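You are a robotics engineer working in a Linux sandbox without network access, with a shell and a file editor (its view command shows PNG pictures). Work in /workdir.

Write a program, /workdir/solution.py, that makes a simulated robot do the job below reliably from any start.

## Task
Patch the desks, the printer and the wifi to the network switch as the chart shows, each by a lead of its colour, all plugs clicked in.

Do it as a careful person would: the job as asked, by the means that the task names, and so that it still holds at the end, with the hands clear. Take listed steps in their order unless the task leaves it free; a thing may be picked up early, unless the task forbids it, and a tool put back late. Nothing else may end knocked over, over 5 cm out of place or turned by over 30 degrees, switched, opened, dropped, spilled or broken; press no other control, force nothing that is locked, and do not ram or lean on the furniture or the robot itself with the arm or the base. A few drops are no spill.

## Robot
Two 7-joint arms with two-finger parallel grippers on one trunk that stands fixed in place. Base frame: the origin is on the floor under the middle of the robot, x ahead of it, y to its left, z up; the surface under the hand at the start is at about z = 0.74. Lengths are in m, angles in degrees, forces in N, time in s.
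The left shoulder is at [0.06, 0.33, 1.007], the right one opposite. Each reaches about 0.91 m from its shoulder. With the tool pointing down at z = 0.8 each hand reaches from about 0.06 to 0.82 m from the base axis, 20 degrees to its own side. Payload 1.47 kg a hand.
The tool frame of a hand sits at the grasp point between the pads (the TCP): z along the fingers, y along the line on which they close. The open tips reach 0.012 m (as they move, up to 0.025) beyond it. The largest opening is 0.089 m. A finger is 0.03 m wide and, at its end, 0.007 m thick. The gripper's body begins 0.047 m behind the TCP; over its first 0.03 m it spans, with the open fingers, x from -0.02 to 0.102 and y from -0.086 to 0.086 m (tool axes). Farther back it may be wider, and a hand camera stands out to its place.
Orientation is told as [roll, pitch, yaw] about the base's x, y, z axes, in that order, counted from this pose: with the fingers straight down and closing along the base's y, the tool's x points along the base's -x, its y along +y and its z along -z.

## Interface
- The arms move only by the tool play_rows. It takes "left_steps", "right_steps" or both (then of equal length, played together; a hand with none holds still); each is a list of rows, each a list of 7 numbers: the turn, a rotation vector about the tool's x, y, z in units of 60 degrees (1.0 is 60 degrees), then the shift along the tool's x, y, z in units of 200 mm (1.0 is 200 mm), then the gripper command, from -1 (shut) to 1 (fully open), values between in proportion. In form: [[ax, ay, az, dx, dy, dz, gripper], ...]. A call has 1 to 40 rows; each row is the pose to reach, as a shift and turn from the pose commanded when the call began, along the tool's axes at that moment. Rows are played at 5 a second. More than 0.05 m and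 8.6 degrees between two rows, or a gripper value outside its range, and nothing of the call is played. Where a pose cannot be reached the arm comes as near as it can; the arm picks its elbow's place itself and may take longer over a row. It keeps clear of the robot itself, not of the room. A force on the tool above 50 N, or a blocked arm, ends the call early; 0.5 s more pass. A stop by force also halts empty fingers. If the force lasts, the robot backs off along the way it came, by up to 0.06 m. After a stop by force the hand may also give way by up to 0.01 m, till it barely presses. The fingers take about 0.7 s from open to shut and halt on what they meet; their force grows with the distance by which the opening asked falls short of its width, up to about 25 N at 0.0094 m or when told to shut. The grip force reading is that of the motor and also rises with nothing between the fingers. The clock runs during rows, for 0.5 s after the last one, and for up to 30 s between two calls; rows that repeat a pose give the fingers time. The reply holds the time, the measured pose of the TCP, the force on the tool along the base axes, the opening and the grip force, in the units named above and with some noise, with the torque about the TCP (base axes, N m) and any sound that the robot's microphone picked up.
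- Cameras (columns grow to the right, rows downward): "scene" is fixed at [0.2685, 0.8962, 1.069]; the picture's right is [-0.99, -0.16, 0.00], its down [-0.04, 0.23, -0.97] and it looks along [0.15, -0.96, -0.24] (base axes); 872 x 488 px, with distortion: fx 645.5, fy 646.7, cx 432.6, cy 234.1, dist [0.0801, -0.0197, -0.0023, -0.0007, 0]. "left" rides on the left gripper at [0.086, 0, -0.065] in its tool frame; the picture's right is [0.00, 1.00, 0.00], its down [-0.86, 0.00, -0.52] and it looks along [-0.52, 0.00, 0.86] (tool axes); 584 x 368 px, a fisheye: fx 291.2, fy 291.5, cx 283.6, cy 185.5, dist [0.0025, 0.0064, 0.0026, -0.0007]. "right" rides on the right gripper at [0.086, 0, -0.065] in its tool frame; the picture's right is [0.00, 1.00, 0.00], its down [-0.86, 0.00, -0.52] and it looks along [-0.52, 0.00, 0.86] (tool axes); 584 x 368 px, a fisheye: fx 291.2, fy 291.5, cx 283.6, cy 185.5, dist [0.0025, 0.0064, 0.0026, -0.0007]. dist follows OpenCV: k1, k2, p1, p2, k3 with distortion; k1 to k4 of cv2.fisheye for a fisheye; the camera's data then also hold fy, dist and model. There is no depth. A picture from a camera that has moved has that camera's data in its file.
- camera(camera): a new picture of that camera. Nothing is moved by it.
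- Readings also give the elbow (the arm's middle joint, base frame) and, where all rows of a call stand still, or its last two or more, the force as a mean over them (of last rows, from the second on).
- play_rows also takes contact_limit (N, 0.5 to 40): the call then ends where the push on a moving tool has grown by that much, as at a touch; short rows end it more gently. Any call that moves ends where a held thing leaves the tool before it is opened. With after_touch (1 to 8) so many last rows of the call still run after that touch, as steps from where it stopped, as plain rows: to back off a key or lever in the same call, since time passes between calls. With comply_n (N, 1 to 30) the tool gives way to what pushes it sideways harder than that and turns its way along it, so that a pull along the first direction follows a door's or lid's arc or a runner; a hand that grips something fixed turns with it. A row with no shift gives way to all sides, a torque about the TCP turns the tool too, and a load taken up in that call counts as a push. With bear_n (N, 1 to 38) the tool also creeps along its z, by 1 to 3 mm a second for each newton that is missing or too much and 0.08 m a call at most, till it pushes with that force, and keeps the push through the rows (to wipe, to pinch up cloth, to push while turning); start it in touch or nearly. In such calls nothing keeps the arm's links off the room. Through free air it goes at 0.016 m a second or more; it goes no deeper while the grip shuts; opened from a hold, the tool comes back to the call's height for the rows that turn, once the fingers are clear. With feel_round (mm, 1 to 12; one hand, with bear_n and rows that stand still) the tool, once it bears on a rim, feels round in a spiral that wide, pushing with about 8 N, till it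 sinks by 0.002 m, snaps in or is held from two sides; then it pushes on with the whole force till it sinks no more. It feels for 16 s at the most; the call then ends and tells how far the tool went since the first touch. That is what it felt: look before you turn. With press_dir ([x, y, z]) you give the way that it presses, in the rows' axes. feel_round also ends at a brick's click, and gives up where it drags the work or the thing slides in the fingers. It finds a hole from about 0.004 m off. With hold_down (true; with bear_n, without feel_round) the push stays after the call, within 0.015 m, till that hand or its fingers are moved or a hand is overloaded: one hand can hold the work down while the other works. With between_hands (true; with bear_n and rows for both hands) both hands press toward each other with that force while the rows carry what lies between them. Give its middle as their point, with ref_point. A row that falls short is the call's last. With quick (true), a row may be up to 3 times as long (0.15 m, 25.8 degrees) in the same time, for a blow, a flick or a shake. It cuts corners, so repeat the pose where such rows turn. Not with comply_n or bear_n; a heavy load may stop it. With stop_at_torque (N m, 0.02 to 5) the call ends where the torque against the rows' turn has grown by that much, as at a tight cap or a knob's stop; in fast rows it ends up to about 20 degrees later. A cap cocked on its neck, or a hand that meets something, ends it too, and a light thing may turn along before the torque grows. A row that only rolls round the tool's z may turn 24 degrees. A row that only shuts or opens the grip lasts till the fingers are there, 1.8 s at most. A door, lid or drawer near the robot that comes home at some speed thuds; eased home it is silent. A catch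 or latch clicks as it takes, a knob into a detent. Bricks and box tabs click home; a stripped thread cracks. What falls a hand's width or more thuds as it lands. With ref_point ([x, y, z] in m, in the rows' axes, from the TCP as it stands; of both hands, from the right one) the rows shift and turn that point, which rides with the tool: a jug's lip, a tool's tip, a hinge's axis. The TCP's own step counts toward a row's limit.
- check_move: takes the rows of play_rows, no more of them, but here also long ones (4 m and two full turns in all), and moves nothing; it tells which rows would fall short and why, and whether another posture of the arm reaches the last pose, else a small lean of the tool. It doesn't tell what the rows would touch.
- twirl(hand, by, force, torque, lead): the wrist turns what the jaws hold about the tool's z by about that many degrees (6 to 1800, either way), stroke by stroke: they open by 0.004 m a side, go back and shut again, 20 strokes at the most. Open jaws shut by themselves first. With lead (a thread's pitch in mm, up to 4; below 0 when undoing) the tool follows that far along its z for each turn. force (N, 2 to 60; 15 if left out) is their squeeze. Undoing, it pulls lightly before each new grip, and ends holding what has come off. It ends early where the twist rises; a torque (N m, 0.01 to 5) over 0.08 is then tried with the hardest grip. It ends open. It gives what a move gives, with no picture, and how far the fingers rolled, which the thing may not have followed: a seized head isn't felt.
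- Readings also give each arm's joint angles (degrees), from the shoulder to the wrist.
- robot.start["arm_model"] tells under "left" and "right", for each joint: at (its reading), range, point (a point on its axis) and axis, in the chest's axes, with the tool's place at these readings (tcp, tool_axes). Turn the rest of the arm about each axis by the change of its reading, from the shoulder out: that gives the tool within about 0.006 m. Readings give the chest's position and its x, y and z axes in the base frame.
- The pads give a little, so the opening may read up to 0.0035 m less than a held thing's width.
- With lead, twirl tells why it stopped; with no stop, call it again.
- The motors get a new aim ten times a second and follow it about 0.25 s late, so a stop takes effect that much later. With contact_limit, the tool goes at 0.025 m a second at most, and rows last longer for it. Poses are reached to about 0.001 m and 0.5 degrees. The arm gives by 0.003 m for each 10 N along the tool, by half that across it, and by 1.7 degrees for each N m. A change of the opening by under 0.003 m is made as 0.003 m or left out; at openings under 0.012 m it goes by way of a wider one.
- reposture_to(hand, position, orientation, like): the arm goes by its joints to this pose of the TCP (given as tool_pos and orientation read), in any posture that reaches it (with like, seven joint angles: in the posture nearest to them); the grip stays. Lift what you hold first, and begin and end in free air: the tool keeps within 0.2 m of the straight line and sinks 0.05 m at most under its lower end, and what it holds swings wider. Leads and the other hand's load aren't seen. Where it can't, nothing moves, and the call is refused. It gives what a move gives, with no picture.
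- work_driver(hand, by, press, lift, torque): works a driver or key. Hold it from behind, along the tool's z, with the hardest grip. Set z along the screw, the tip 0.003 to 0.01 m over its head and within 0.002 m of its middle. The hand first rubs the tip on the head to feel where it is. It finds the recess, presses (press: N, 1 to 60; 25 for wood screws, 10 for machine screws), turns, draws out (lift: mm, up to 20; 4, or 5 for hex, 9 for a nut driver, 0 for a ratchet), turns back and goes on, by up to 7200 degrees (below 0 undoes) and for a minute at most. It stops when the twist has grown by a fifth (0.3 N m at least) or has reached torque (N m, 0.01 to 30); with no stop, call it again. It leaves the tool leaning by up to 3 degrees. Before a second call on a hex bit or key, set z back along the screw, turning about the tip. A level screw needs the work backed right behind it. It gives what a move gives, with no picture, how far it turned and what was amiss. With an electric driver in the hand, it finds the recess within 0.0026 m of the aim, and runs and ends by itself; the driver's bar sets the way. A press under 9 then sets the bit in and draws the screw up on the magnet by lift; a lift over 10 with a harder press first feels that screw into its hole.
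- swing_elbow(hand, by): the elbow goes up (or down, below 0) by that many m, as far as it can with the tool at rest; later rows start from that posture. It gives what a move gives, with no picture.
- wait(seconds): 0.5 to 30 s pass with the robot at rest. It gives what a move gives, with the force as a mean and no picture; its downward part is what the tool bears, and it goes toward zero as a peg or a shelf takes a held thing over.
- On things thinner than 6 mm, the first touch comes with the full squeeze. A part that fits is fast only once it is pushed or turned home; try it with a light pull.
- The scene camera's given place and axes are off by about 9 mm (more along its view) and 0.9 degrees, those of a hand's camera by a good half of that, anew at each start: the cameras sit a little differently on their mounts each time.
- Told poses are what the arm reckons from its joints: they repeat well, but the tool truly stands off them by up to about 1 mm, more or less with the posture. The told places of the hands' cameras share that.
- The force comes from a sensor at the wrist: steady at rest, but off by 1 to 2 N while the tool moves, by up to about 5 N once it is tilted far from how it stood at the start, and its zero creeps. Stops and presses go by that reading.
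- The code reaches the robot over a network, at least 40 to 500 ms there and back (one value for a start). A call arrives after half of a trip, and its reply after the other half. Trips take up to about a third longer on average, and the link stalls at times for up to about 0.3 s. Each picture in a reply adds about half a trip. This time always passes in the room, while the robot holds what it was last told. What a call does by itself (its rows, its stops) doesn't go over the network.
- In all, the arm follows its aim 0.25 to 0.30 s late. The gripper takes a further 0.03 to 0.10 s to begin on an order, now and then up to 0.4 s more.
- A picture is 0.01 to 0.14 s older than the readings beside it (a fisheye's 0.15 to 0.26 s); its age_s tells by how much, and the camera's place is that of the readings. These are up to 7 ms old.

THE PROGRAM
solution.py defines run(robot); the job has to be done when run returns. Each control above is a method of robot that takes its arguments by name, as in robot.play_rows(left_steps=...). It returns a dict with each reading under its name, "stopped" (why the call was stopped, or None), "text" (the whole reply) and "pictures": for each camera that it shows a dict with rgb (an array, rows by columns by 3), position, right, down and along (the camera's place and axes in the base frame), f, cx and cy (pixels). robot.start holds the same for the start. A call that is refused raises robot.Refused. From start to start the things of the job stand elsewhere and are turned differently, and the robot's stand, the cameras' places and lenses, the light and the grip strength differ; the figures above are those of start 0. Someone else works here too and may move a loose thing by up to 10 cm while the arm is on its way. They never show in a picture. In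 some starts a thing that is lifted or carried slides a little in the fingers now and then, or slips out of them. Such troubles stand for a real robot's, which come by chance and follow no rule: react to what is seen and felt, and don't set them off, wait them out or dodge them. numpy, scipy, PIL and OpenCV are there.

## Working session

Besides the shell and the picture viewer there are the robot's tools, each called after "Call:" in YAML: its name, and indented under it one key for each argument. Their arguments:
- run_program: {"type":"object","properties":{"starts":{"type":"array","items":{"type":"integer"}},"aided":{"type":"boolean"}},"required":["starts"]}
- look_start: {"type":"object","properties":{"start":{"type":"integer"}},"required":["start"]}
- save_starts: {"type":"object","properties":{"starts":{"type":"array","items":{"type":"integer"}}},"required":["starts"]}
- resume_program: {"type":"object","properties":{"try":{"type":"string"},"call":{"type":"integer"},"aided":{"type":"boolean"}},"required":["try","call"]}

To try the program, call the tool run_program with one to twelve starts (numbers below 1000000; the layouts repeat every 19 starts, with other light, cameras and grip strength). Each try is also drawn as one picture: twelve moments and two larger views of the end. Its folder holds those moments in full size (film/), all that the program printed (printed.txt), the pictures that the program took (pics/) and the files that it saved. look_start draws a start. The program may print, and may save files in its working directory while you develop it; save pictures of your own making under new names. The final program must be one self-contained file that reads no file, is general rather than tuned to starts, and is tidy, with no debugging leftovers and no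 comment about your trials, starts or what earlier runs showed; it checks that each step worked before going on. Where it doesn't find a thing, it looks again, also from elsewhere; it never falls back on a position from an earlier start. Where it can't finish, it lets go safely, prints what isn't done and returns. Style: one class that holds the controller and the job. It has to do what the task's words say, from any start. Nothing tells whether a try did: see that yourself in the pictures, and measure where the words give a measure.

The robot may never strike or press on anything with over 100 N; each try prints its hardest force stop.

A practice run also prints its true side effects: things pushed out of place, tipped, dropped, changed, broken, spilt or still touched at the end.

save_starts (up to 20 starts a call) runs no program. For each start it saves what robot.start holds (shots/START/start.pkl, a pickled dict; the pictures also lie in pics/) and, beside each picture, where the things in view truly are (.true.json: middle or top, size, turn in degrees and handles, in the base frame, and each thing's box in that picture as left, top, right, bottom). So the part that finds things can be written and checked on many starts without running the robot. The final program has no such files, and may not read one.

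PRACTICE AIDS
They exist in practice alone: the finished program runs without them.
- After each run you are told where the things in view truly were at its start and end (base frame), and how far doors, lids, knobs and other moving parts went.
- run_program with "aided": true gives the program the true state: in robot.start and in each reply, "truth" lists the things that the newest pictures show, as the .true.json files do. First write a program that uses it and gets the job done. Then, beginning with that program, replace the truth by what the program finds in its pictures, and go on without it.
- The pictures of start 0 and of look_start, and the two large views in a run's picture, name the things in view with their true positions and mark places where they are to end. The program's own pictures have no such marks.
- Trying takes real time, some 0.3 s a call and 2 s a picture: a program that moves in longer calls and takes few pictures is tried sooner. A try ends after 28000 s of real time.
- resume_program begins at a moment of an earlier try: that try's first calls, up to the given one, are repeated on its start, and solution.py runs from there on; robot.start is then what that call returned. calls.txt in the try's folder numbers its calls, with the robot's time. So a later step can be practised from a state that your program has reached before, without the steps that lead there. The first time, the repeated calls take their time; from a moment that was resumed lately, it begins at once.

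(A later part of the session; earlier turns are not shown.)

```bash
cd /workdir && cat src/c_leads.py
```

```text
# ---------------------------------------------------------------- the bench

def outline_mask(view, corners, margin):
    """The pixels covered by the convex body with these corners."""
    edges = [np.linspace(a, b, 7) for a, b in itertools.combinations(corners, 2)]
    hull = cv2.convexHull(np.int32(project(view, np.concatenate(edges))))
    mask = cv2.fillConvexPoly(np.zeros(view.rgb.shape[:2], np.uint8), hull, 1)
    return cv2.dilate(mask, np.ones((2 * margin + 1,) * 2, np.uint8)) > 0


def add_layers(view, boxes, middle, tool):
    """Note in a view the leads' colours, what the fingers do not hide, and where the boxes are."""
    rows, columns = np.indices(view.rgb.shape[:2])
    seen = np.hypot(columns - view.middle[0], rows - view.middle[1]) < 0.95 * view.focal[0]
    for side in (1, -1):
        finger = lattice([-0.016, 0.016], side * (view.opening / 2 + np.array([0, 0.012])), [TIP_LENGTH, -0.05])
        link = lattice([-0.016, 0.016], side * (view.opening / 2 + np.array([0, 0.05])), [-0.02, -0.06])
        for part in (finger, link):
            seen &= ~outline_mask(view, tool[:3] + part @ tool_axes(*tool[3:]).T, 6)
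    corners = lattice([0, BOX_SIZE[0]], [-BOX_SIZE[1] / 2, BOX_SIZE[1] / 2], [-PORT_HEIGHT, BOX_SIZE[2] - PORT_HEIGHT])
    panel, switch = (outline_mask(view, boxes[kind][:3] + corners, 1) for kind in ("panel", "switch"))
    bench = project(view, middle + lattice(np.arange(-0.33, 0, 0.005), np.arange(-0.42, 0.42, 0.005), [0.0]))
    table = lookup(view.rgb, bench[lookup(np.float32(seen), bench) > 0.9])
    greyness = table.min(1) / (table.max(1) + 1)
    shares = colour_shares(view.rgb, np.median(table[greyness > 0.85 * np.percentile(greyness, 75)], axis=0))
    shares[switch, 0] = (shares[switch, 0] - 0.35).clip(0) * 1.5       # the switch is dark blue itself
    view.shares = shares.astype(np.float32)
    view.sight = np.dstack([seen, panel | switch]).astype(np.float32)
    view.boxes_middle = middle
    view.boxes_end = (boxes["panel"][1] - boxes["switch"][1] + BOX_SIZE[1]) / 2
    return view


def colours_at(view, points):
    """The leads' colours that a view shows at points, and whether it can see these."""
    pixels = project(view, points)
    sight = lookup(view.sight, pixels)
    clear = (points[..., 0] < view.boxes_middle[0]) | (sight[..., 1] < 0.01)
    aside = view.centre[1] - view.boxes_middle[1]
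    if abs(aside) > view.boxes_end:
        clear |= np.sign(aside) * (points[..., 1] - view.boxes_middle[1]) > view.boxes_end - 0.008
    return lookup(view.shares, pixels), clear & (sight[..., 0] > 0.99)


def steep_part(view, points):
    """The indices of the points that a view looks down on steeply."""
    sight = points - view.centre
    return np.flatnonzero(np.hypot(sight[:, 0], sight[:, 1]) < -1.35 * sight[:, 2])


def carve(views, points):
    """How surely each colour of lead is at the points: no view may show bare ground there."""
    filled, count = np.ones(len(points), np.float32), np.zeros(len(points), np.uint8)
    total = np.zeros((len(points), len(COLOURS)), np.float32)
    live = np.arange(len(points))
    for view in views:
        live = live[filled[live] > 0.05]
        part = live[steep_part(view, points[live])]
        if len(part):
            colours, seen = colours_at(view, points[part])
            part, colours = part[seen], colours[seen]
            filled[part] = np.minimum(filled[part], ((colours.sum(-1) - 0.15) / 0.35).clip(0, 1))
            total[part] += colours
            count[part] += 1
    total *= (filled * (count >= 2) / (total.sum(-1) + 1e-6))[:, None]
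    return total


def ghosts(views, points, colours):
    """Which carved points are mere crossings of sight lines: in every view a lower lead lies behind them."""
    ghostly = np.ones(len(points), bool)
    for view in views:
        part = steep_part(view, points)
        if len(part):
            part = part[colours_at(view, points[part])[1]]
            columns, rows = np.int32(project(view, points[part]).round()).T
            shown = view.shares[rows, columns].argmax(-1)
            solid = colours[part, shown] > 0.3
            lowest = np.full(view.rgb.shape[:2], np.inf, np.float32)
            np.minimum.at(lowest, (rows[solid], columns[solid]), points[part[solid], 2])
            ghostly[part] &= cv2.erode(lowest, np.ones((3, 3), np.uint8))[rows, columns] < points[part, 2] - 0.017
    return ghostly


def map_bench(views, middle, arcs):
    """The leads over the table, as a grid of x, y, height and colour, with a plan of the patched ones' zone."""
    low, cell, shape = middle + [-0.40, -0.45, 0.0025], np.array([0.002, 0.002, 0.004]), (250, 450, 15)
    points = np.float32(low) + np.float32(cell) * np.indices(shape, np.float32).reshape(3, -1).T
    colours = np.concatenate([carve(views, slab) for slab in np.array_split(points, 25)])
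    carved = np.flatnonzero(colours.sum(-1) > 0.05)
    colours[carved[ghosts(views, points[carved], colours[carved])]] = 0
    grid = colours.reshape(*shape, len(COLOURS))
    bench = SimpleNamespace(low=low, cell=cell, grid=grid, filled=grid.sum(-1), plans=grid.max(2), views=views,
                            edge=middle[0] - TABLE_DEPTH, end=middle[1] + TABLE_END)
    bench.off_arcs = distances(bench, zone_plan(bench, arcs))
    return bench


def plan_cells(bench, points):
    """The cells under points, as OpenCV draws them."""
    return np.int32(np.round((points[:, :2] - bench.low[:2]) / bench.cell[:2]))[:, ::-1]


def zone_plan(bench, outlines):
    """A plan that is one inside these outlines."""
    plan = np.zeros(bench.filled.shape[:2], np.uint8)
    for outline in outlines:
        cv2.fillPoly(plan, [plan_cells(bench, outline)], 1)
    return plan


def distances(bench, taken):
    """For each place on a plan, the distance to the nearest one that is taken."""
    return np.minimum(cv2.distanceTransform(np.uint8(taken == 0), cv2.DIST_L2, 3) * np.float32(bench.cell[0]), 1)


def filled_at(bench, points, colour=None):
    """How surely a lead, of this colour or of any, is at each of the points."""
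    places = np.moveaxis((points - bench.low) / bench.cell, -1, 0)
    return map_coordinates(bench.filled if colour is None else bench.grid[..., colour], places, order=1, mode="grid-constant")


def plan_at(bench, plan, points):
    """A plan of the bench, read under points or at its rim next to them."""
    cells = (points[..., :2] - bench.low[:2]) / bench.cell[:2]
    return lookup(plan, cells.clip(0, np.array(plan.shape[:2]) - 1)[..., ::-1])


# ---------------------------------------------------------------- plugs

def plug_axes(poses):
    """A plug's forward, left and up; a pose is its body's middle and its roll, pitch and heading."""
    return Rotation.from_euler("xyz", poses[..., 3:], degrees=True).as_matrix()


@functools.cache
def plug_probes():
    """Spots on the edges of a plug's body, the edges' ways, and weighted spots along its middle."""
    spots, runs = [], []
    for run, count in enumerate((6, 4, 2)):
        for signs in itertools.product((-1.0, 1.0), repeat=2):
            spots += [np.insert(signs, run, along) for along in np.linspace(-0.75, 0.75, count)]
            runs += [np.eye(3)[run]] * count
    body = lattice([-0.008, 0, 0.008], [-0.003, 0.003], [0.0])
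    boot = lattice([-0.018, -0.022, -0.026, -0.030], [0.0], [0.0])
    nose = lattice([0.019, 0.022], [-0.003, 0.003], [0.0])
    return np.array(spots), np.array(runs), np.vstack([body, boot, nose]), np.repeat([1 / 6, 1 / 4, -1 / 4], [6, 4, 4])


def plug_scores(views, colour, poses):
    """How well plugs at these poses fill a colour's outlines in the views, up to 1."""
    spots, runs, core, core_weights = plug_probes()
    outward = spots * (1 - runs)
    bands = np.resize([0.002, 0.0008], len(spots))[:, None]
    axes, centres = plug_axes(poses), poses[:, None, :3]
    total, weight = 0.0, 0.0
    for view in views:
        camera = (view.centre - centres) @ axes
        on_outline = ((outward * camera > BODY / 2) & (outward < [1, 2, 2])).sum(-1) == 1      # the nose hides the front
        normal = np.cross(runs, camera)
        normal *= (np.sign((normal * outward).sum(-1)) / (np.linalg.norm(normal, axis=-1) + 1e-9))[..., None]
        local = np.concatenate([spots * BODY / 2 - bands * normal, spots * BODY / 2 + bands * normal,
                                np.broadcast_to(core, (len(poses), *core.shape))], axis=1)
        colours, seen = colours_at(view, centres + local @ axes.transpose(0, 2, 1))
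        inside, outside, middle = np.split((2.5 * colours[..., colour] - 0.8).clip(0, 1), [len(spots), 2 * len(spots)], axis=1)
        contrast = ((inside - outside) * on_outline).sum(1) / np.maximum(on_outline.sum(1), 1)
        usable = seen.all(1) * (0.1 / np.linalg.norm(view.centre - centres[:, 0], axis=1)) ** 2
        total, weight = total + usable * (0.6 * contrast + 0.2 * middle @ core_weights), weight + usable
    return total / (weight + 1e-9)


def fit_plug(views, colour, pose, spread, rounds):
    """Refine a plug's pose by drawing poses around the best ones, in the nearest views that show it."""
    around = pose[:3] + lattice([-0.02, 0.02], [-0.02, 0.02], [0.0])
    views = sorted(views, key=lambda view: np.linalg.norm(view.centre - pose[:3]) - 0.2 * colours_at(view, around)[1].mean())[:4]
    draw = np.random.default_rng(0)
    spread = spread * np.array([0.002, 0.002, 0.002, 0, 5, 7])
    for _ in range(rounds):
        poses = pose + spread * draw.standard_normal((72, 6))
        poses[0] = pose
        poses[:, 2] = np.maximum(poses[:, 2], TABLE_Z - 0.0005 + np.abs(plug_axes(poses)[:, 2]) @ BODY / 2)
        best = poses[np.argsort(-plug_scores(views, colour, poses))[:9]]
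        pose, spread = best.mean(0), 0.35 * spread + 0.75 * best.std(0)
    return SimpleNamespace(colour=colour, pose=pose, score=plug_scores(views, colour, pose[None])[0])


def plug_in_hand(view, tool, grasp):
    """Correct a grasp's record of its plug by where the body and the nose are seen to end.

    The camera looks along the plug from above: a nose that is lower seems shorter.
    """
    along = np.arange(0, 0.035, 0.0001)
    strip = lattice(-grasp.ahead - along, np.linspace(-0.004, 0.004, 9), [grasp.below - BODY[2] / 2])
    colours = lookup(view.rgb, project(view, tool[:3] + strip @ tool_axes(*tool[3:]).T)).reshape(len(along), -1, 3).mean(1)
    tint = colours / (colours.sum(1, keepdims=True) + 1) - 1 / 3
    body = tint[:40].mean(0)
    change = np.linalg.norm(gaussian_filter1d(colours, 5, axis=0, order=1), axis=1)
    front = along[np.argmax(tint @ body < 0.5 * body @ body)]
    front = along[np.argmax(change * (np.abs(along - front) < 0.0025))]
    tip = along[np.argmax(change * (np.abs(along - front - 0.0095) < 0.006))]
    grasp.pitch = (0.0093 - tip + front) / 0.00042
    miss = front - BODY[0] / 2 + 0.00026 * grasp.pitch
    grasp.ahead, grasp.below = grasp.ahead + 0.45 * miss, grasp.below - 0.4 * miss


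def overlap(plug, other):
    """Whether two poses are too close for two plugs."""
    return np.all(np.abs((other[:3] - plug[:3]) @ plug_axes(plug * [1, 1, 1, 0, 1, 1])) < [0.028, 0.011, 0.012])


def solid_plug(bench, colour, pose, spread, rounds):
    """A fitted plug whose score is lessened by the share of its body that is seen to be empty."""
    plug = fit_plug(bench.views, colour, pose, spread, rounds)
    body = lattice([-0.008, 0, 0.008], [-0.004, 0, 0.004], [-0.003, 0.003])
    plug.score *= min(filled_at(bench, plug.pose[:3] + body @ plug_axes(plug.pose).T).mean() / 0.85, 1) ** 2
    return plug


def find_plugs(bench, colour, count, seated):
    """The likeliest loose plugs of a colour, at most so many, given the seated plugs' poses."""
    offsets = lattice(*[bench.cell[0] * np.arange(-15, 16)] * 2)
    headings = np.arange(-180, 180, 15)
    layers = np.ascontiguousarray(bench.grid[:, :, 1::2, colour])
    matches, levels = [], []
    for heading in headings:
        along, across = offsets @ direction(heading)[:2], np.abs(offsets @ direction(heading + 90)[:2])
        parts = (((np.abs(along) < 0.012) & (across < 0.0065), 1.0), ((along < -0.014) & (across < 0.0022), 0.25),
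                 ((along > 0.016) & (along < 0.026) & (across < 0.0065), -0.4),
                 ((np.abs(along) < 0.022) & (np.abs(across - 0.011) < 0.002), -0.3))
        match = cv2.filter2D(layers, -1, sum(weight * part / part.sum() for part, weight in parts).reshape(31, 31))
        matches.append(match.max(-1))
        levels.append(np.uint8(1 + 2 * match.argmax(-1)))
    matches = np.array(matches)
    rough = []
    while len(rough) < 4 * count + 4 and matches.max() > 0.45:
        turn, i, j = np.unravel_index(matches.argmax(), matches.shape)
        matches[np.abs(wrap(headings - headings[turn])) < 50, max(i - 5, 0):i + 6, max(j - 5, 0):j + 7] = 0
        pose = np.array([*(bench.low + bench.cell * [i, j, levels[turn][i, j]]), 0, 0, headings[turn]])
        if not any(overlap(other, pose) for other in seated):
            rough.append(solid_plug(bench, colour, pose, 1.0, 2))
    plugs = []
    for plug in sorted(rough, key=lambda plug: -plug.score):
        if len(plugs) <= count and not any(overlap(other.pose, plug.pose) for other in plugs):
            plug = solid_plug(bench, colour, plug.pose, 0.7, 4)
            if plug.score > 0.25 and not any(overlap(other, plug.pose) for other in seated + [p.pose for p in plugs]):
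                plugs.append(plug)
    return sorted(plugs, key=lambda plug: -plug.score)[:count]


# ---------------------------------------------------------------- cords

def trace_cord(bench, colour, start, heading):
    """Follow a cord for about half its length, keeping many guesses.

    Gives, for the last few steps, the guesses' paths, headings and costs. A cord that starts on
    the table is not sought up among the patched ones, and one that hangs over the edge may not show.
    """
    own = bench.plans[..., colour]
    if start[2] < TABLE_Z + 0.012:
        own = np.where(bench.off_arcs < 0.025, bench.grid[:, :, :4, colour].max(2), own)
    plan = cv2.GaussianBlur(np.maximum(own, 0.5 * bench.plans.max(-1)), (0, 0), 0.7) * 1.15
    plan = np.pad(plan[1:-1, 1:-1], 1)
    turns = np.array([0, 6, -6, 14, -14, 25, -25, 40, -40, 60, -60])
    paths, headings, costs = start[None, None, :2], np.array([heading]), np.zeros(1)
    half = round(CORD_LENGTH / 2 / CORD_STEP)
    guesses = []
    for step in range(half + 2):
        parents = np.repeat(np.arange(len(costs)), len(turns))
        headings = (headings[:, None] + turns).ravel()
        strides = CORD_STEP * np.column_stack([np.cos(np.radians(headings)), np.sin(np.radians(headings))])
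        ends = paths[parents, -1] + strides
        shown = (plan_at(bench, plan, ends) + plan_at(bench, plan, ends - strides / 2)) / 2
        shown = np.maximum(shown, 0.6 * (ends[:, 0] < bench.edge))
        stiffness = 0.8 if step < half - 9 else 0.2
        costs = (costs[:, None] + stiffness * (turns / 30) ** 2).ravel() + 1 - shown.clip(0, 1)
        order = np.argsort(costs)
        cells = np.column_stack([ends / 0.003, headings / 20]).round()[order] @ [1e6, 1e3, 1]
        kept = order[np.sort(np.unique(cells, return_index=True)[1])[:400]]
        paths, headings, costs = np.concatenate([paths[parents[kept]], ends[kept, None]], axis=1), headings[kept], costs[kept]
        if step >= half - 3:
            guesses += zip(paths[:200], headings, costs + 0.3 * (half - step))
    return guesses


def trace_from(bench, plug):
    return trace_cord(bench, plug.colour, plug.pose[:3] - BOOT_END * plug_axes(plug.pose)[:, 0], plug.pose[5] + 180)


def join_cords(first, second):
    """The cost of two traces being the halves of one cord, and the two halves."""
    (ends, headings, costs), (other_ends, other_headings, other_costs) = (
        map(np.array, zip(*[(path[-1], heading, cost) for path, heading, cost in guesses])) for guesses in (first, second))
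    gaps = np.hypot(ends[:, None, 0] - other_ends[:, 0], ends[:, None, 1] - other_ends[:, 1])
    total = costs[:, None] + other_costs + gaps / 0.004 + 2 * (1 + np.cos(np.radians(headings[:, None] - other_headings)))
    i, j = np.unravel_index(total.argmin(), total.shape)
    return total[i, j], first[i][0], second[j][0]


def pairings(items):
    """All ways to pair some of the items."""
    if len(items) < 2:
        return [[]]
    first, *rest = items
    return pairings(rest) + [[(first, other), *pairs] for other in rest for pairs in pairings([k for k in rest if k != other])]


def pair_plugs(bench, plugs, complete):
    """The pairs among a colour's plugs that share a cord, and whether each is beyond doubt.

    Each paired plug gets its half of the cord. If no plug is missing, a poorly seen cord will do.
    """
    traces = [trace_from(bench, plug) for plug in plugs]
    joins = {(i, j): join_cords(traces[i], traces[j]) for i, j in itertools.combinations(range(len(plugs)), 2)}
    ranked = sorted((sum(min(joins[pair][0], 60) - (80 if complete else 28) for pair in pairs), pairs)
                    for pairs in pairings(range(len(plugs))))
    for i, j in ranked[0][1]:
        plugs[i].cord, plugs[j].cord = joins[i, j][1:]
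        yield plugs[i], plugs[j], next(cost for cost, pairs in ranked if (i, j) not in pairs) > ranked[0][0] + 4


def retraces(path, leads):
    """Whether most of a path runs along the cord of one of these leads."""
    return any(np.mean(np.linalg.norm(path[:, None] - lead.cord, axis=-1).min(1) < 0.004) > 0.75 for lead in leads)


def guess_end(bench, colour, apex, start, heading, leads):
    """A guess of the plug that a cord leads to from its bend; none if the cord is lost or is one of these leads'."""
    path, _, cost = min(trace_cord(bench, colour, np.array([*start, TABLE_Z]), heading), key=lambda guess: guess[2])
    path = path[:np.linalg.norm(path - apex, axis=1).argmax() + 1]
    if cost < 15 and len(path) > 24 and path[-1, 0] > bench.edge and not retraces(path, leads):
        return SimpleNamespace(colour=colour, pose=np.array([*path[-1], TABLE_Z, 0, 0, heading_of(path[-1] - path[-4])]),
                               score=0, cord=np.vstack([path[-3:0:-1], apex]))
    return None


def find_stray(bench, colour, leads):
    """Find a further lead, whose plugs do not show, by its bend; give guesses of the plugs, or none."""
    plan = bench.grid[:, :, :4, colour].max(2)
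    plan -= cv2.dilate(cv2.erode(plan, np.ones((4, 4), np.uint8)), np.ones((6, 6), np.uint8))       # plugs
    for lead in leads:
        cv2.polylines(plan, [plan_cells(bench, lead.cord)], False, 0, 5)
    offsets = lattice(*[bench.cell[0] * np.arange(-25, 26)] * 2)
    bends = []
    for heading, radius in itertools.product(range(-180, 180, 15), (0.007, 0.011, 0.016, 0.023)):
        along, across = offsets @ direction(heading)[:2], offsets @ direction(heading + 90)[:2]
        off = np.hypot(np.minimum(along, 0), across) - radius
        parts = (((np.abs(off) < 0.0015) & (along < 0), 0.6), ((np.abs(off) < 0.002) & (np.abs(along - 0.015) < 0.015), 0.4),
                 ((np.abs(np.abs(off) - 0.007) < 0.0015) & (along < 0), -0.6))
        match = cv2.filter2D(plan.clip(0), -1, sum(weight * part / part.sum() for part, weight in parts).reshape(51, 51))
        bends.append((match.max(), heading, radius, np.unravel_index(match.argmax(), match.shape)))
    for match, heading, radius, cell in sorted(bends, reverse=True)[:8]:
        apex = (bench.low + bench.cell * [*cell, 0] - radius * direction(heading))[:2]
        plugs = [guess_end(bench, colour, apex, apex + 0.76 * radius * direction(heading + side * 67)[:2], heading + side * 45, leads)
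                 for side in (1, -1)]
        if match > 0.3 and all(plugs) and np.linalg.norm(plugs[0].pose[:2] - plugs[1].pose[:2]) < 0.13:
            return plugs
    return []


def find_half(bench, plugs, leads):
    """Follow the cord of a plug that has no partner round its bend; give the plug and a guess of the other, or none."""
    for plug in plugs:
        if not hasattr(plug, "cord"):
            path, heading, cost = min(trace_from(bench, plug), key=lambda guess: guess[2])
            if (plug.score > 0.55 or cost < 15) and not retraces(path, leads):
                plug.cord = path
                return [plug, guess_end(bench, plug.colour, path[-1], path[-1], heading, leads) or plug]
    return []


def cord_heights(bench, colour, path):
    """The height of a cord along a path; not a number where it does not show."""
    heights = bench.low[2] + bench.cell[2] * np.arange(bench.filled.shape[2])
    columns = filled_at(bench, np.stack(np.broadcast_arrays(path[:, :1], path[:, 1:], heights), -1), colour) ** 3
    return np.where(columns.max(1) > 0.06, columns @ heights / (columns.sum(1) + 1e-9), np.nan)


def crossing_places(path, other):
    """The pairs of indices at which two paths cross, in order along the first."""
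    def straddles(a, b):
        runs, offsets = np.diff(a, axis=0)[:, None], b - a[:-1, None]
        return np.diff(runs[..., 0] * offsets[..., 1] > runs[..., 1] * offsets[..., 0], axis=1)

    return np.argwhere(straddles(path, other) & straddles(other, path).T)


def crossings(bench, lead, other, end=None):
    """Where two leads, or two legs, clearly cross: the index along each, and whether the first is the lower."""
    gaps = np.linalg.norm(lead.cord[:end, None] - other.cord[:end], axis=-1)
    distinct = 0.008 if lead.colour == other.colour else 0
    found = []
    for place in crossing_places(lead.cord[:end], other.cord[:end]):
        heights = []
        for part, apart, k in zip((lead, other), (gaps.min(1), gaps.min(0)), place):
            beside = [i for i in np.argsort(np.abs(np.arange(len(apart)) - k - 0.5)) if apart[i] > distinct][:4] or [k]
            heights.append(np.nan_to_num(cord_heights(bench, part.colour, part.cord[beside]), nan=TABLE_Z).mean())
        if abs(heights[0] - heights[1]) > 0.0012:
            found.append((*place, heights[0] < heights[1]))
    return found


def underneath(crossed):
    return sum(lower for _, _, lower in crossed)


def essential(crossed):
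    """The crossings but for those where a cord runs along another, over it and back."""
    kept = []
    for i, j, lower in crossed:
        if kept and kept[-1][2] == lower and abs(i - kept[-1][0] - abs(j - kept[-1][1])) <= 3:
            kept.pop()
        else:
            kept.append((i, j, lower))
    return kept


def weave(crossed):
    """By how many crossings two leads are woven together; by none if one can be lifted off the other."""
    kept = essential(crossed)
    return len(kept) if 0 < underneath(kept) < len(kept) else 0


def make_lead(bench, plug, other, sure):
    """A loose lead and its line from the left plug to the right one, named by the side on which they leave the bend."""
    bend = (plug.cord[-1] + other.cord[-1]) / 2
    seen = min(max(np.sum(end.cord[:-6, 0] > bench.edge), 8) for end in (plug, other))
    legs = np.array([end.cord[seen - 8:seen] for end in (plug, other)])
    on_left = wrap(heading_of((legs[0] - legs[1]).mean(0)) - heading_of((legs[:, 0] - legs[:, -1]).sum(0))) > 0
    ends = (plug, other) if on_left else (other, plug)
    left, right = (np.vstack([end.cord[0] + np.outer(CORD_STEP * np.arange(6, 0, -1), direction(end.pose[5])[:2]), end.cord])
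                   for end in ends)
    return SimpleNamespace(colour=plug.colour, bend=bend, cord=np.vstack([left, right[::-1]]), sure=sure, job=None,
                           plugs=dict(zip(HANDS, ends)))
```

```bash
cd /workdir && cat src/d_plan.py && cat src/b_chart.py
```

```text
# ---------------------------------------------------------------- room for the hands

def stretch(hand, pose):
    """How far the wrist is from the shoulder with a hand at a pose."""
    axis = tool_axes(*pose[3:])[:, 2]
    offset = pose[:3] - WRIST * axis - SHOULDER * [1, SIDE[hand], 1]
    return np.hypot(offset @ axis, np.linalg.norm(np.cross(offset, axis)) - WRIST_CRANK)


def reaches(hand, pose):
    """Whether a hand can stand at a pose, clear of both shoulders.

    A hand that is turned inward of its arm makes the elbow swing out, on the right toward the file rack.
    """
    own, other = (pose[:2] - SHOULDER[:2] * [1, side] for side in (SIDE[hand], -SIDE[hand]))
    least = max(28 - 90 * np.hypot(*own), {"left": -12, "right": 6}[hand])
    return (FOLDED < stretch(hand, pose) < REACH and np.hypot(*own) > 0.23 and np.hypot(*other) > 0.275
            and SIDE[hand] * pose[1] > -0.25 and least < SIDE[hand] * (pose[5] - heading_of(own)) < 300)


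@functools.cache
def gripper_points():
    """Points all over the fingers, their links, the gripper's body, its camera and the wrist, in the tool frame."""
    blocks = (((-0.015, 0.015), 0.025, (-0.018, TIP_LENGTH)), ((-0.02, 0.02), 0.05, (-0.04, -0.03)),
              ((-0.022, 0.022), 0.066, (-0.06, -0.042)), ((-0.035, 0.035), 0.053, (-0.2, -0.047)),
              ((-0.055, 0.0), 0.04, (-0.2, -0.083)), ((0.035, 0.115), 0.025, (-0.12, -0.045)),
              ((-0.05, 0.05), 0.05, (-WRIST - 0.05, -WRIST)))
    return np.vstack([lattice(np.linspace(*x, 5), np.linspace(-y, y, 7), np.linspace(*z, 2)) for x, y, z in blocks])


def gripper_at(pose):
    return pose[:3] + gripper_points() @ tool_axes(*pose[3:]).T


def hand_balls(hand, pose):
    """The middles and radii of balls that cover the fingers, the camera, the gripper and the forearm."""
    local = np.array([[0, 0, 0], [0.09, 0, -0.08], *[[0, 0, -back] for back in np.linspace(0.06, WRIST + 0.02, 6)]])
    middles = pose[:3] + local @ tool_axes(*pose[3:]).T
    forearm = np.outer([0.05, 0.1, 0.15, 0.2], direction(heading_of(SHOULDER * [1, SIDE[hand], 1] - middles[-1])))
    return np.vstack([middles, middles[-1] + forearm]), np.repeat([0.03, 0.035, 0.058], [1, 1, 10])


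def hands_apart(hand, pose, other_pose, margin=0.01):
    """Whether a hand can come down to a pose beside the other one, each on its own side."""
    others, other_radii = hand_balls(OTHER[hand], other_pose)
    middles, radii = hand_balls(hand, pose)
    lifts = np.linspace(0, max(TRAVEL_Z - pose[2], 0), 4)[:, None, None, None] * UP
    gaps = np.linalg.norm(middles[:, None] + lifts - others, axis=-1) - radii[:, None] - other_radii
    return gaps.min() > margin and SIDE[hand] * (pose[1] - other_pose[1]) > 0.02


def leaning(pose, grasp, angle):
    """A pose with the hand of this grasp leaning toward its own side."""
    return np.array([*pose[:3], SIDE[grasp.hand] * (angle if grasp.flip else -angle), *pose[4:]])


def seen_plugs(leads):
    """The leads' loose plugs, but for those that are only guessed."""
    return [plug for lead in leads for plug in lead.plugs.values() if plug.score > 0]


def add_plugs(bench, plugs):
    """Mark plugs on the bench, with their noses, which have no colour, as things that no finger may come down on."""
    spots = lattice(np.arange(-BODY[0] / 2, NOSE_TIP - 0.001, 0.001), np.linspace(-0.005, 0.005, 11), [-0.004, 0, 0.004])
    for plug in plugs:
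        cells = np.int32(np.round((plug.pose[:3] + spots @ plug_axes(plug.pose).T - bench.low) / bench.cell))
        bench.filled[tuple(cells.clip(0, np.array(bench.filled.shape) - 1).T)] = 3


def without(bench, plugs):
    """The bench with these plugs and their halves of the cord taken off it."""
    kept = np.ones(bench.filled.shape[:2], np.uint8)
    for plug in plugs:
        cells = plan_cells(bench, np.vstack([plug.pose[:2] + 0.022 * direction(plug.pose[5])[:2], plug.cord]))
        cv2.polylines(kept, [cells], False, 0, 6)
        cv2.polylines(kept, [cells[:2]], False, 0, 10)
    return SimpleNamespace(**{**vars(bench), "filled": bench.filled * kept[..., None]})


def clutter(bench, pose, opening, core):
    """The volume of leads, in cubic mm, in the way of fingers that come down round a core this wide."""
    spots = lattice(np.linspace(-0.016, 0.016, 17), np.arange(core / 2 + 0.003, opening / 2 + 0.013, 0.002),
                    np.arange(0.004, 0.05, 0.004))
    spots = spots[(spots[:, 1] < opening / 2 + 0.0075) | (spots[:, 2] > 0.014)]
    axes = np.array([direction(pose[5]), direction(pose[5] + 90), UP])
    return 16 * filled_at(bench, pose[:3] - TIP_LENGTH * UP + np.vstack([spots, spots * [1, -1, 1]]) @ axes).sum()


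def room_plan(bench, leads=()):
    """For each place, the distances to the nearest lead and to the nearest plug, with these leads drawn in."""
    taken = np.uint8(cv2.blur(bench.filled.max(2), (2, 2)) > 0.4)
    plugs = np.zeros_like(taken)
    cv2.polylines(taken, [plan_cells(bench, lead.cord) for lead in leads], False, 1, 2)
    for plug in seen_plugs(leads):
        cv2.polylines(plugs, [plan_cells(bench, plug.pose[:3] + np.outer([-0.008, 0.021], direction(plug.pose[5])))], False, 1, 5)
    return SimpleNamespace(leads=distances(bench, taken | plugs), plugs=distances(bench, plugs))


def cramp(bench, room, poses):
    """How cramped plugs would lie at these x, y and headings; over 1 if other plugs would bar the fingers."""
    forward = np.stack([np.cos(np.radians(poses[..., 2])), np.sin(np.radians(poses[..., 2]))], -1)
    along = poses[..., None, :2] + np.array([-0.025, -0.01, 0.005, 0.02])[:, None] * forward[..., None, :]
    off_leads = np.minimum(plan_at(bench, room.leads, along), plan_at(bench, bench.off_arcs, along))
    off_plugs = plan_at(bench, room.plugs, along[..., :3, :]).min(-1)
    return np.clip(1 - off_leads / 0.035, 0, 1).mean(-1) + np.interp(off_plugs, [0.014, 0.027], [1, 0])


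def arc_outline(ports):
    """The corners of the blunt V in which a patched lead hangs between two ports, the left one first."""
    left, right = (port[:2] for port in ports)
    sag = np.sqrt(max((CORD_LENGTH / 2 - 0.015) ** 2 - np.sum((left - right) ** 2) / 4, 0))
    apex = (left + right) / 2 - [0.042 + sag, 0]
    return np.array([left, left - [0.064, 0], apex + [0, 0.016], apex - [0, 0.016], right - [0.064, 0], right])


# ---------------------------------------------------------------- moving a loose lead

def trailed(pose, bend, shift):
    """Where a plug trails to as its lead's bend is shifted."""
    leg = pose[:2] - bend
    return turned(pose, bend, wrap(heading_of(leg - shift) - heading_of(leg))) + [*shift, 0, 0, 0, 0]


def draws(lead):
    """The ways to draw a lead back by its bend, each a turn about the bend and a shift, with the plugs' new poses."""
    middle = np.mean([plug.pose for plug in lead.plugs.values()], axis=0)
    for slant, length in itertools.product(range(-60, 61, 15), np.arange(0.04, 0.26, 0.015)):
        shift = length * direction(heading_of(lead.bend - middle[:2]) + slant)[:2]
        yield SimpleNamespace(part="bend", turn=trailed(middle, lead.bend, shift)[5] - middle[5], shift=shift, lift=0.03, cost=0,
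                              plugs={hand: trailed(plug.pose, lead.bend, shift) for hand, plug in lead.plugs.items()})


def swings(lead, part):
    """The same for swinging one plug round the bend and pulling it on; the legs may cross only to undo a weave."""
    plug, other, side = lead.plugs[part], lead.plugs[OTHER[part]], SIDE[part]
    for turn, length in np.vstack([lattice(np.arange(-90, 121, 3), [0]), lattice(np.arange(-90, 121, 10), np.arange(0.04, 0.21, 0.04))]):
        turn *= side
        heading = heading_of(plug.pose[:2] - lead.bend) + turn
        shift = length * direction(heading)[:2]
        plugs = {part: turned(plug.pose, lead.bend, turn) + [*shift, 0, 0, 0, 0], OTHER[part]: trailed(other.pose, lead.bend, shift)}
        spread = spread_of([plugs[hand] for hand in HANDS], lead.bend + shift)
        if (-45 if lead.woven else 12) < spread < 105 and abs(turn) + 100 * length > 7 and plug is not other:
            yield SimpleNamespace(part=part, turn=turn, shift=shift, lift=0.05, plugs=plugs, cost=2 * (spread < 12))


def weave_after(lead, move):
    """By how many crossings a lead stays woven with others, if a swung leg comes to lie on top of all."""
    if move.part == "bend" or move.shift.any():
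        return lead.woven
    way = SIDE[move.part]
    cord, pose = lead.cord[::way], move.plugs[move.part]
    met = [(other, [(i if way > 0 else len(cord) - 2 - i, j, lower) for i, j, lower in crossed[::way]]) for other, crossed in lead.crossed]
    free = min([len(cord) // 2, *(i for _, crossed in met for i, _, lower in crossed if lower)])
    if free < 24:
        return lead.woven
    leg = np.linspace(pose[:2] + 0.014 * direction(pose[5])[:2], cord[free], free + 1)
    return sum(weave([(i, j, False) for i, j in crossing_places(leg, other.cord)] + [place for place in crossed if place[0] >= free])
               for other, crossed in met)


def spread_of(poses, bend):
    """The angle from a lead's right plug to its left one, seen from its bend; below zero if the legs are crossed."""
    left, right = (heading_of(pose[:2] - bend) for pose in poses)
    return wrap(left - right)


def move_cost(bench, room, lead, move):
    """What speaks against a move: its length, the leads that it sweeps or drags over, and how it leaves the plugs and the bend."""
    before, after = np.array([plug.pose for plug in lead.plugs.values()]), np.array([move.plugs[hand] for hand in lead.plugs])
    bend = lead.bend + move.shift
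    legs = np.linspace(np.linspace(before[:, :2], lead.bend, 7), np.linspace(after[:, :2], bend, 7), 6)
    swept = plan_at(bench, room.leads, legs) < 0.012
    pulls = np.linspace(0, 1, 12)[1:, None, None] * move.shift
    slack = before[:, :2] - lead.bend - pulls
    trails = lead.bend + pulls + slack * np.linalg.norm(slack + pulls, axis=-1, keepdims=True) / np.linalg.norm(slack, axis=-1, keepdims=True)
    hooking = (plan_at(bench, room.leads, trails) < 0.012) & (plan_at(bench, bench.off_arcs, trails) > 0.015)
    dragged = hooking.any(0) & [move.shift.any() and hand != move.part for hand in lead.plugs]
    return (3 * np.linalg.norm((after - before)[:, :2], axis=1).max() + abs(move.turn) / 150
            + 2 * swept.mean() + 5 * swept[-1].mean() * (not lead.sure)
            + np.sum(dragged * (3 - hooking.argmax(0) / 5))
            + 2 * cramp(bench, room, after[:, [0, 1, 5]]).sum()
            + 120 * np.maximum(0.03 - plan_at(bench, bench.off_arcs, after), 0).sum()
            + np.interp(spread_of(after, bend), [4, 8.5, 18], [3, 0.5, 0])
            + np.interp(bench.edge - bend[0], [0, 0.05, 0.11, 0.12], [0, 0.2, 1, 100])
            + np.interp(after[:, 0].min() - bench.edge, [0.04, 0.05, 0.08], [100, 1, 0])
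            + np.interp(bench.end - legs[-1, ..., 1].max(), [0, 0.04], [4, 0]))


# ---------------------------------------------------------------- colours and the chart

def colour_shares(rgb, white):
    """For each pixel, how fully it has each of the leads' colours."""
    red, green, blue = np.moveaxis(cv2.GaussianBlur(rgb, (0, 0), 0.6) / white.astype(np.float32), -1, 0)
    most, least = np.maximum(np.maximum(red, green), blue), np.minimum(np.minimum(red, green), blue)
    hue = np.degrees(np.arctan2(0.866 * (green - blue), red - 0.5 * (green + blue)))
    nearest = np.abs(wrap(hue[..., None] - np.array([218, 135, 46, 0], np.float32))).argmin(-1)
    share = (most - least) / (most + 0.25) / np.array([0.56, 0.46, 0.72, 0.64], np.float32)[nearest]
    return np.eye(len(COLOURS), dtype=np.float32)[nearest] * share[..., None]


def glyph(patch):
    """Dark print on a light ground, centred and scaled so that prints can be compared."""
    ground, ink = np.percentile(patch, 75), np.percentile(patch, 1)
    dark = np.clip((ground - patch) / max(ground - ink, 1.0), 0, 1).astype(np.float32)
    moments = cv2.moments(np.clip(dark - 0.35, 0, 1))
    mass = moments["m00"] + 1e-6
    scale = np.sqrt((moments["mu20"] + moments["mu02"]) / mass + 1e-6) / 14
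    placing = np.array([[scale, 0, moments["m10"] / mass - 32 * scale], [0, scale, moments["m01"] / mass - 32 * scale]])
    dark = cv2.warpAffine(dark, placing, (64, 64), flags=cv2.INTER_LINEAR | cv2.WARP_INVERSE_MAP)
    dark = cv2.GaussianBlur(dark, (0, 0), 1.0) - cv2.GaussianBlur(dark, (0, 0), 5.0)
    return dark.ravel() / (np.linalg.norm(dark) + 1e-6)


def port_labels(views, box, kind):
    """The label over each port of a box, as most of the views show it."""
    right, down = np.arange(-0.0137, 0.0138, 0.0003)[None], np.arange(-0.031, -0.013, 0.0003)[:, None]
    sign = 1 if kind == "panel" else -1
    labels = np.median([[glyph(sign * brightness(view, port_place(box, port, right, down))) for port in range(PORTS)]
                        for view in views], axis=0)
    return labels / np.linalg.norm(labels, axis=1, keepdims=True)


def read_chart(view, middle, labels):
    """The chart's rows, each a colour and a port on each box; none if it is not clear."""
    y, z = np.meshgrid(0.3 - 0.001 * np.arange(600), 0.5 - 0.001 * np.arange(420))
    sheet = lookup(view.rgb, project(view, middle + np.stack([0.145 + 0.13 * z, y, z], -1)))
    shades = sheet[..., :2].mean(-1)
    shares = colour_shares(sheet, np.median(sheet[shades > np.percentile(shades, 60)], axis=0))
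    bars = []
    for colour in range(len(COLOURS)):
        solid = cv2.morphologyEx(np.uint8(shares[..., colour] > 0.48), cv2.MORPH_CLOSE, np.ones((1, 121), np.uint8))
        _, _, sizes, centres = cv2.connectedComponentsWithStats(cv2.morphologyEx(solid, cv2.MORPH_OPEN, np.ones((7, 7), np.uint8)))
        bars += [(*centre, size[2], colour) for size, centre in zip(sizes[1:], centres[1:]) if size[2] > 100 and size[3] < 40]
    if len(bars) != PORTS:
        return []
    pitch = np.ptp([bar[1] for bar in bars]) / (PORTS - 1)
    ports = {}
    for kind, place, half in (("panel", -0.79, 0.26), ("switch", 0.79, 0.1)):
        prints = np.array([glyph(cv2.getRectSubPix(shades, (round(2 * half * width), round(0.88 * pitch)), (x + place * width, row)))
                           for x, row, width, _ in bars])
        likeness = prints @ labels[kind].T
        ports[kind] = linear_sum_assignment(-likeness)[1]
        own = likeness[:, ports[kind]].diagonal()
        losses = own[:, None] - likeness[:, ports[kind]]
        if own.min() < 0.4 or (losses + losses.T + np.eye(PORTS)).min() < 0.03:      # two rows might be swapped
            return []
    return [SimpleNamespace(colour=bar[3], ports={kind: int(ports[kind][k]) for kind in ports}, seated=set())
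            for k, bar in enumerate(bars)]
```

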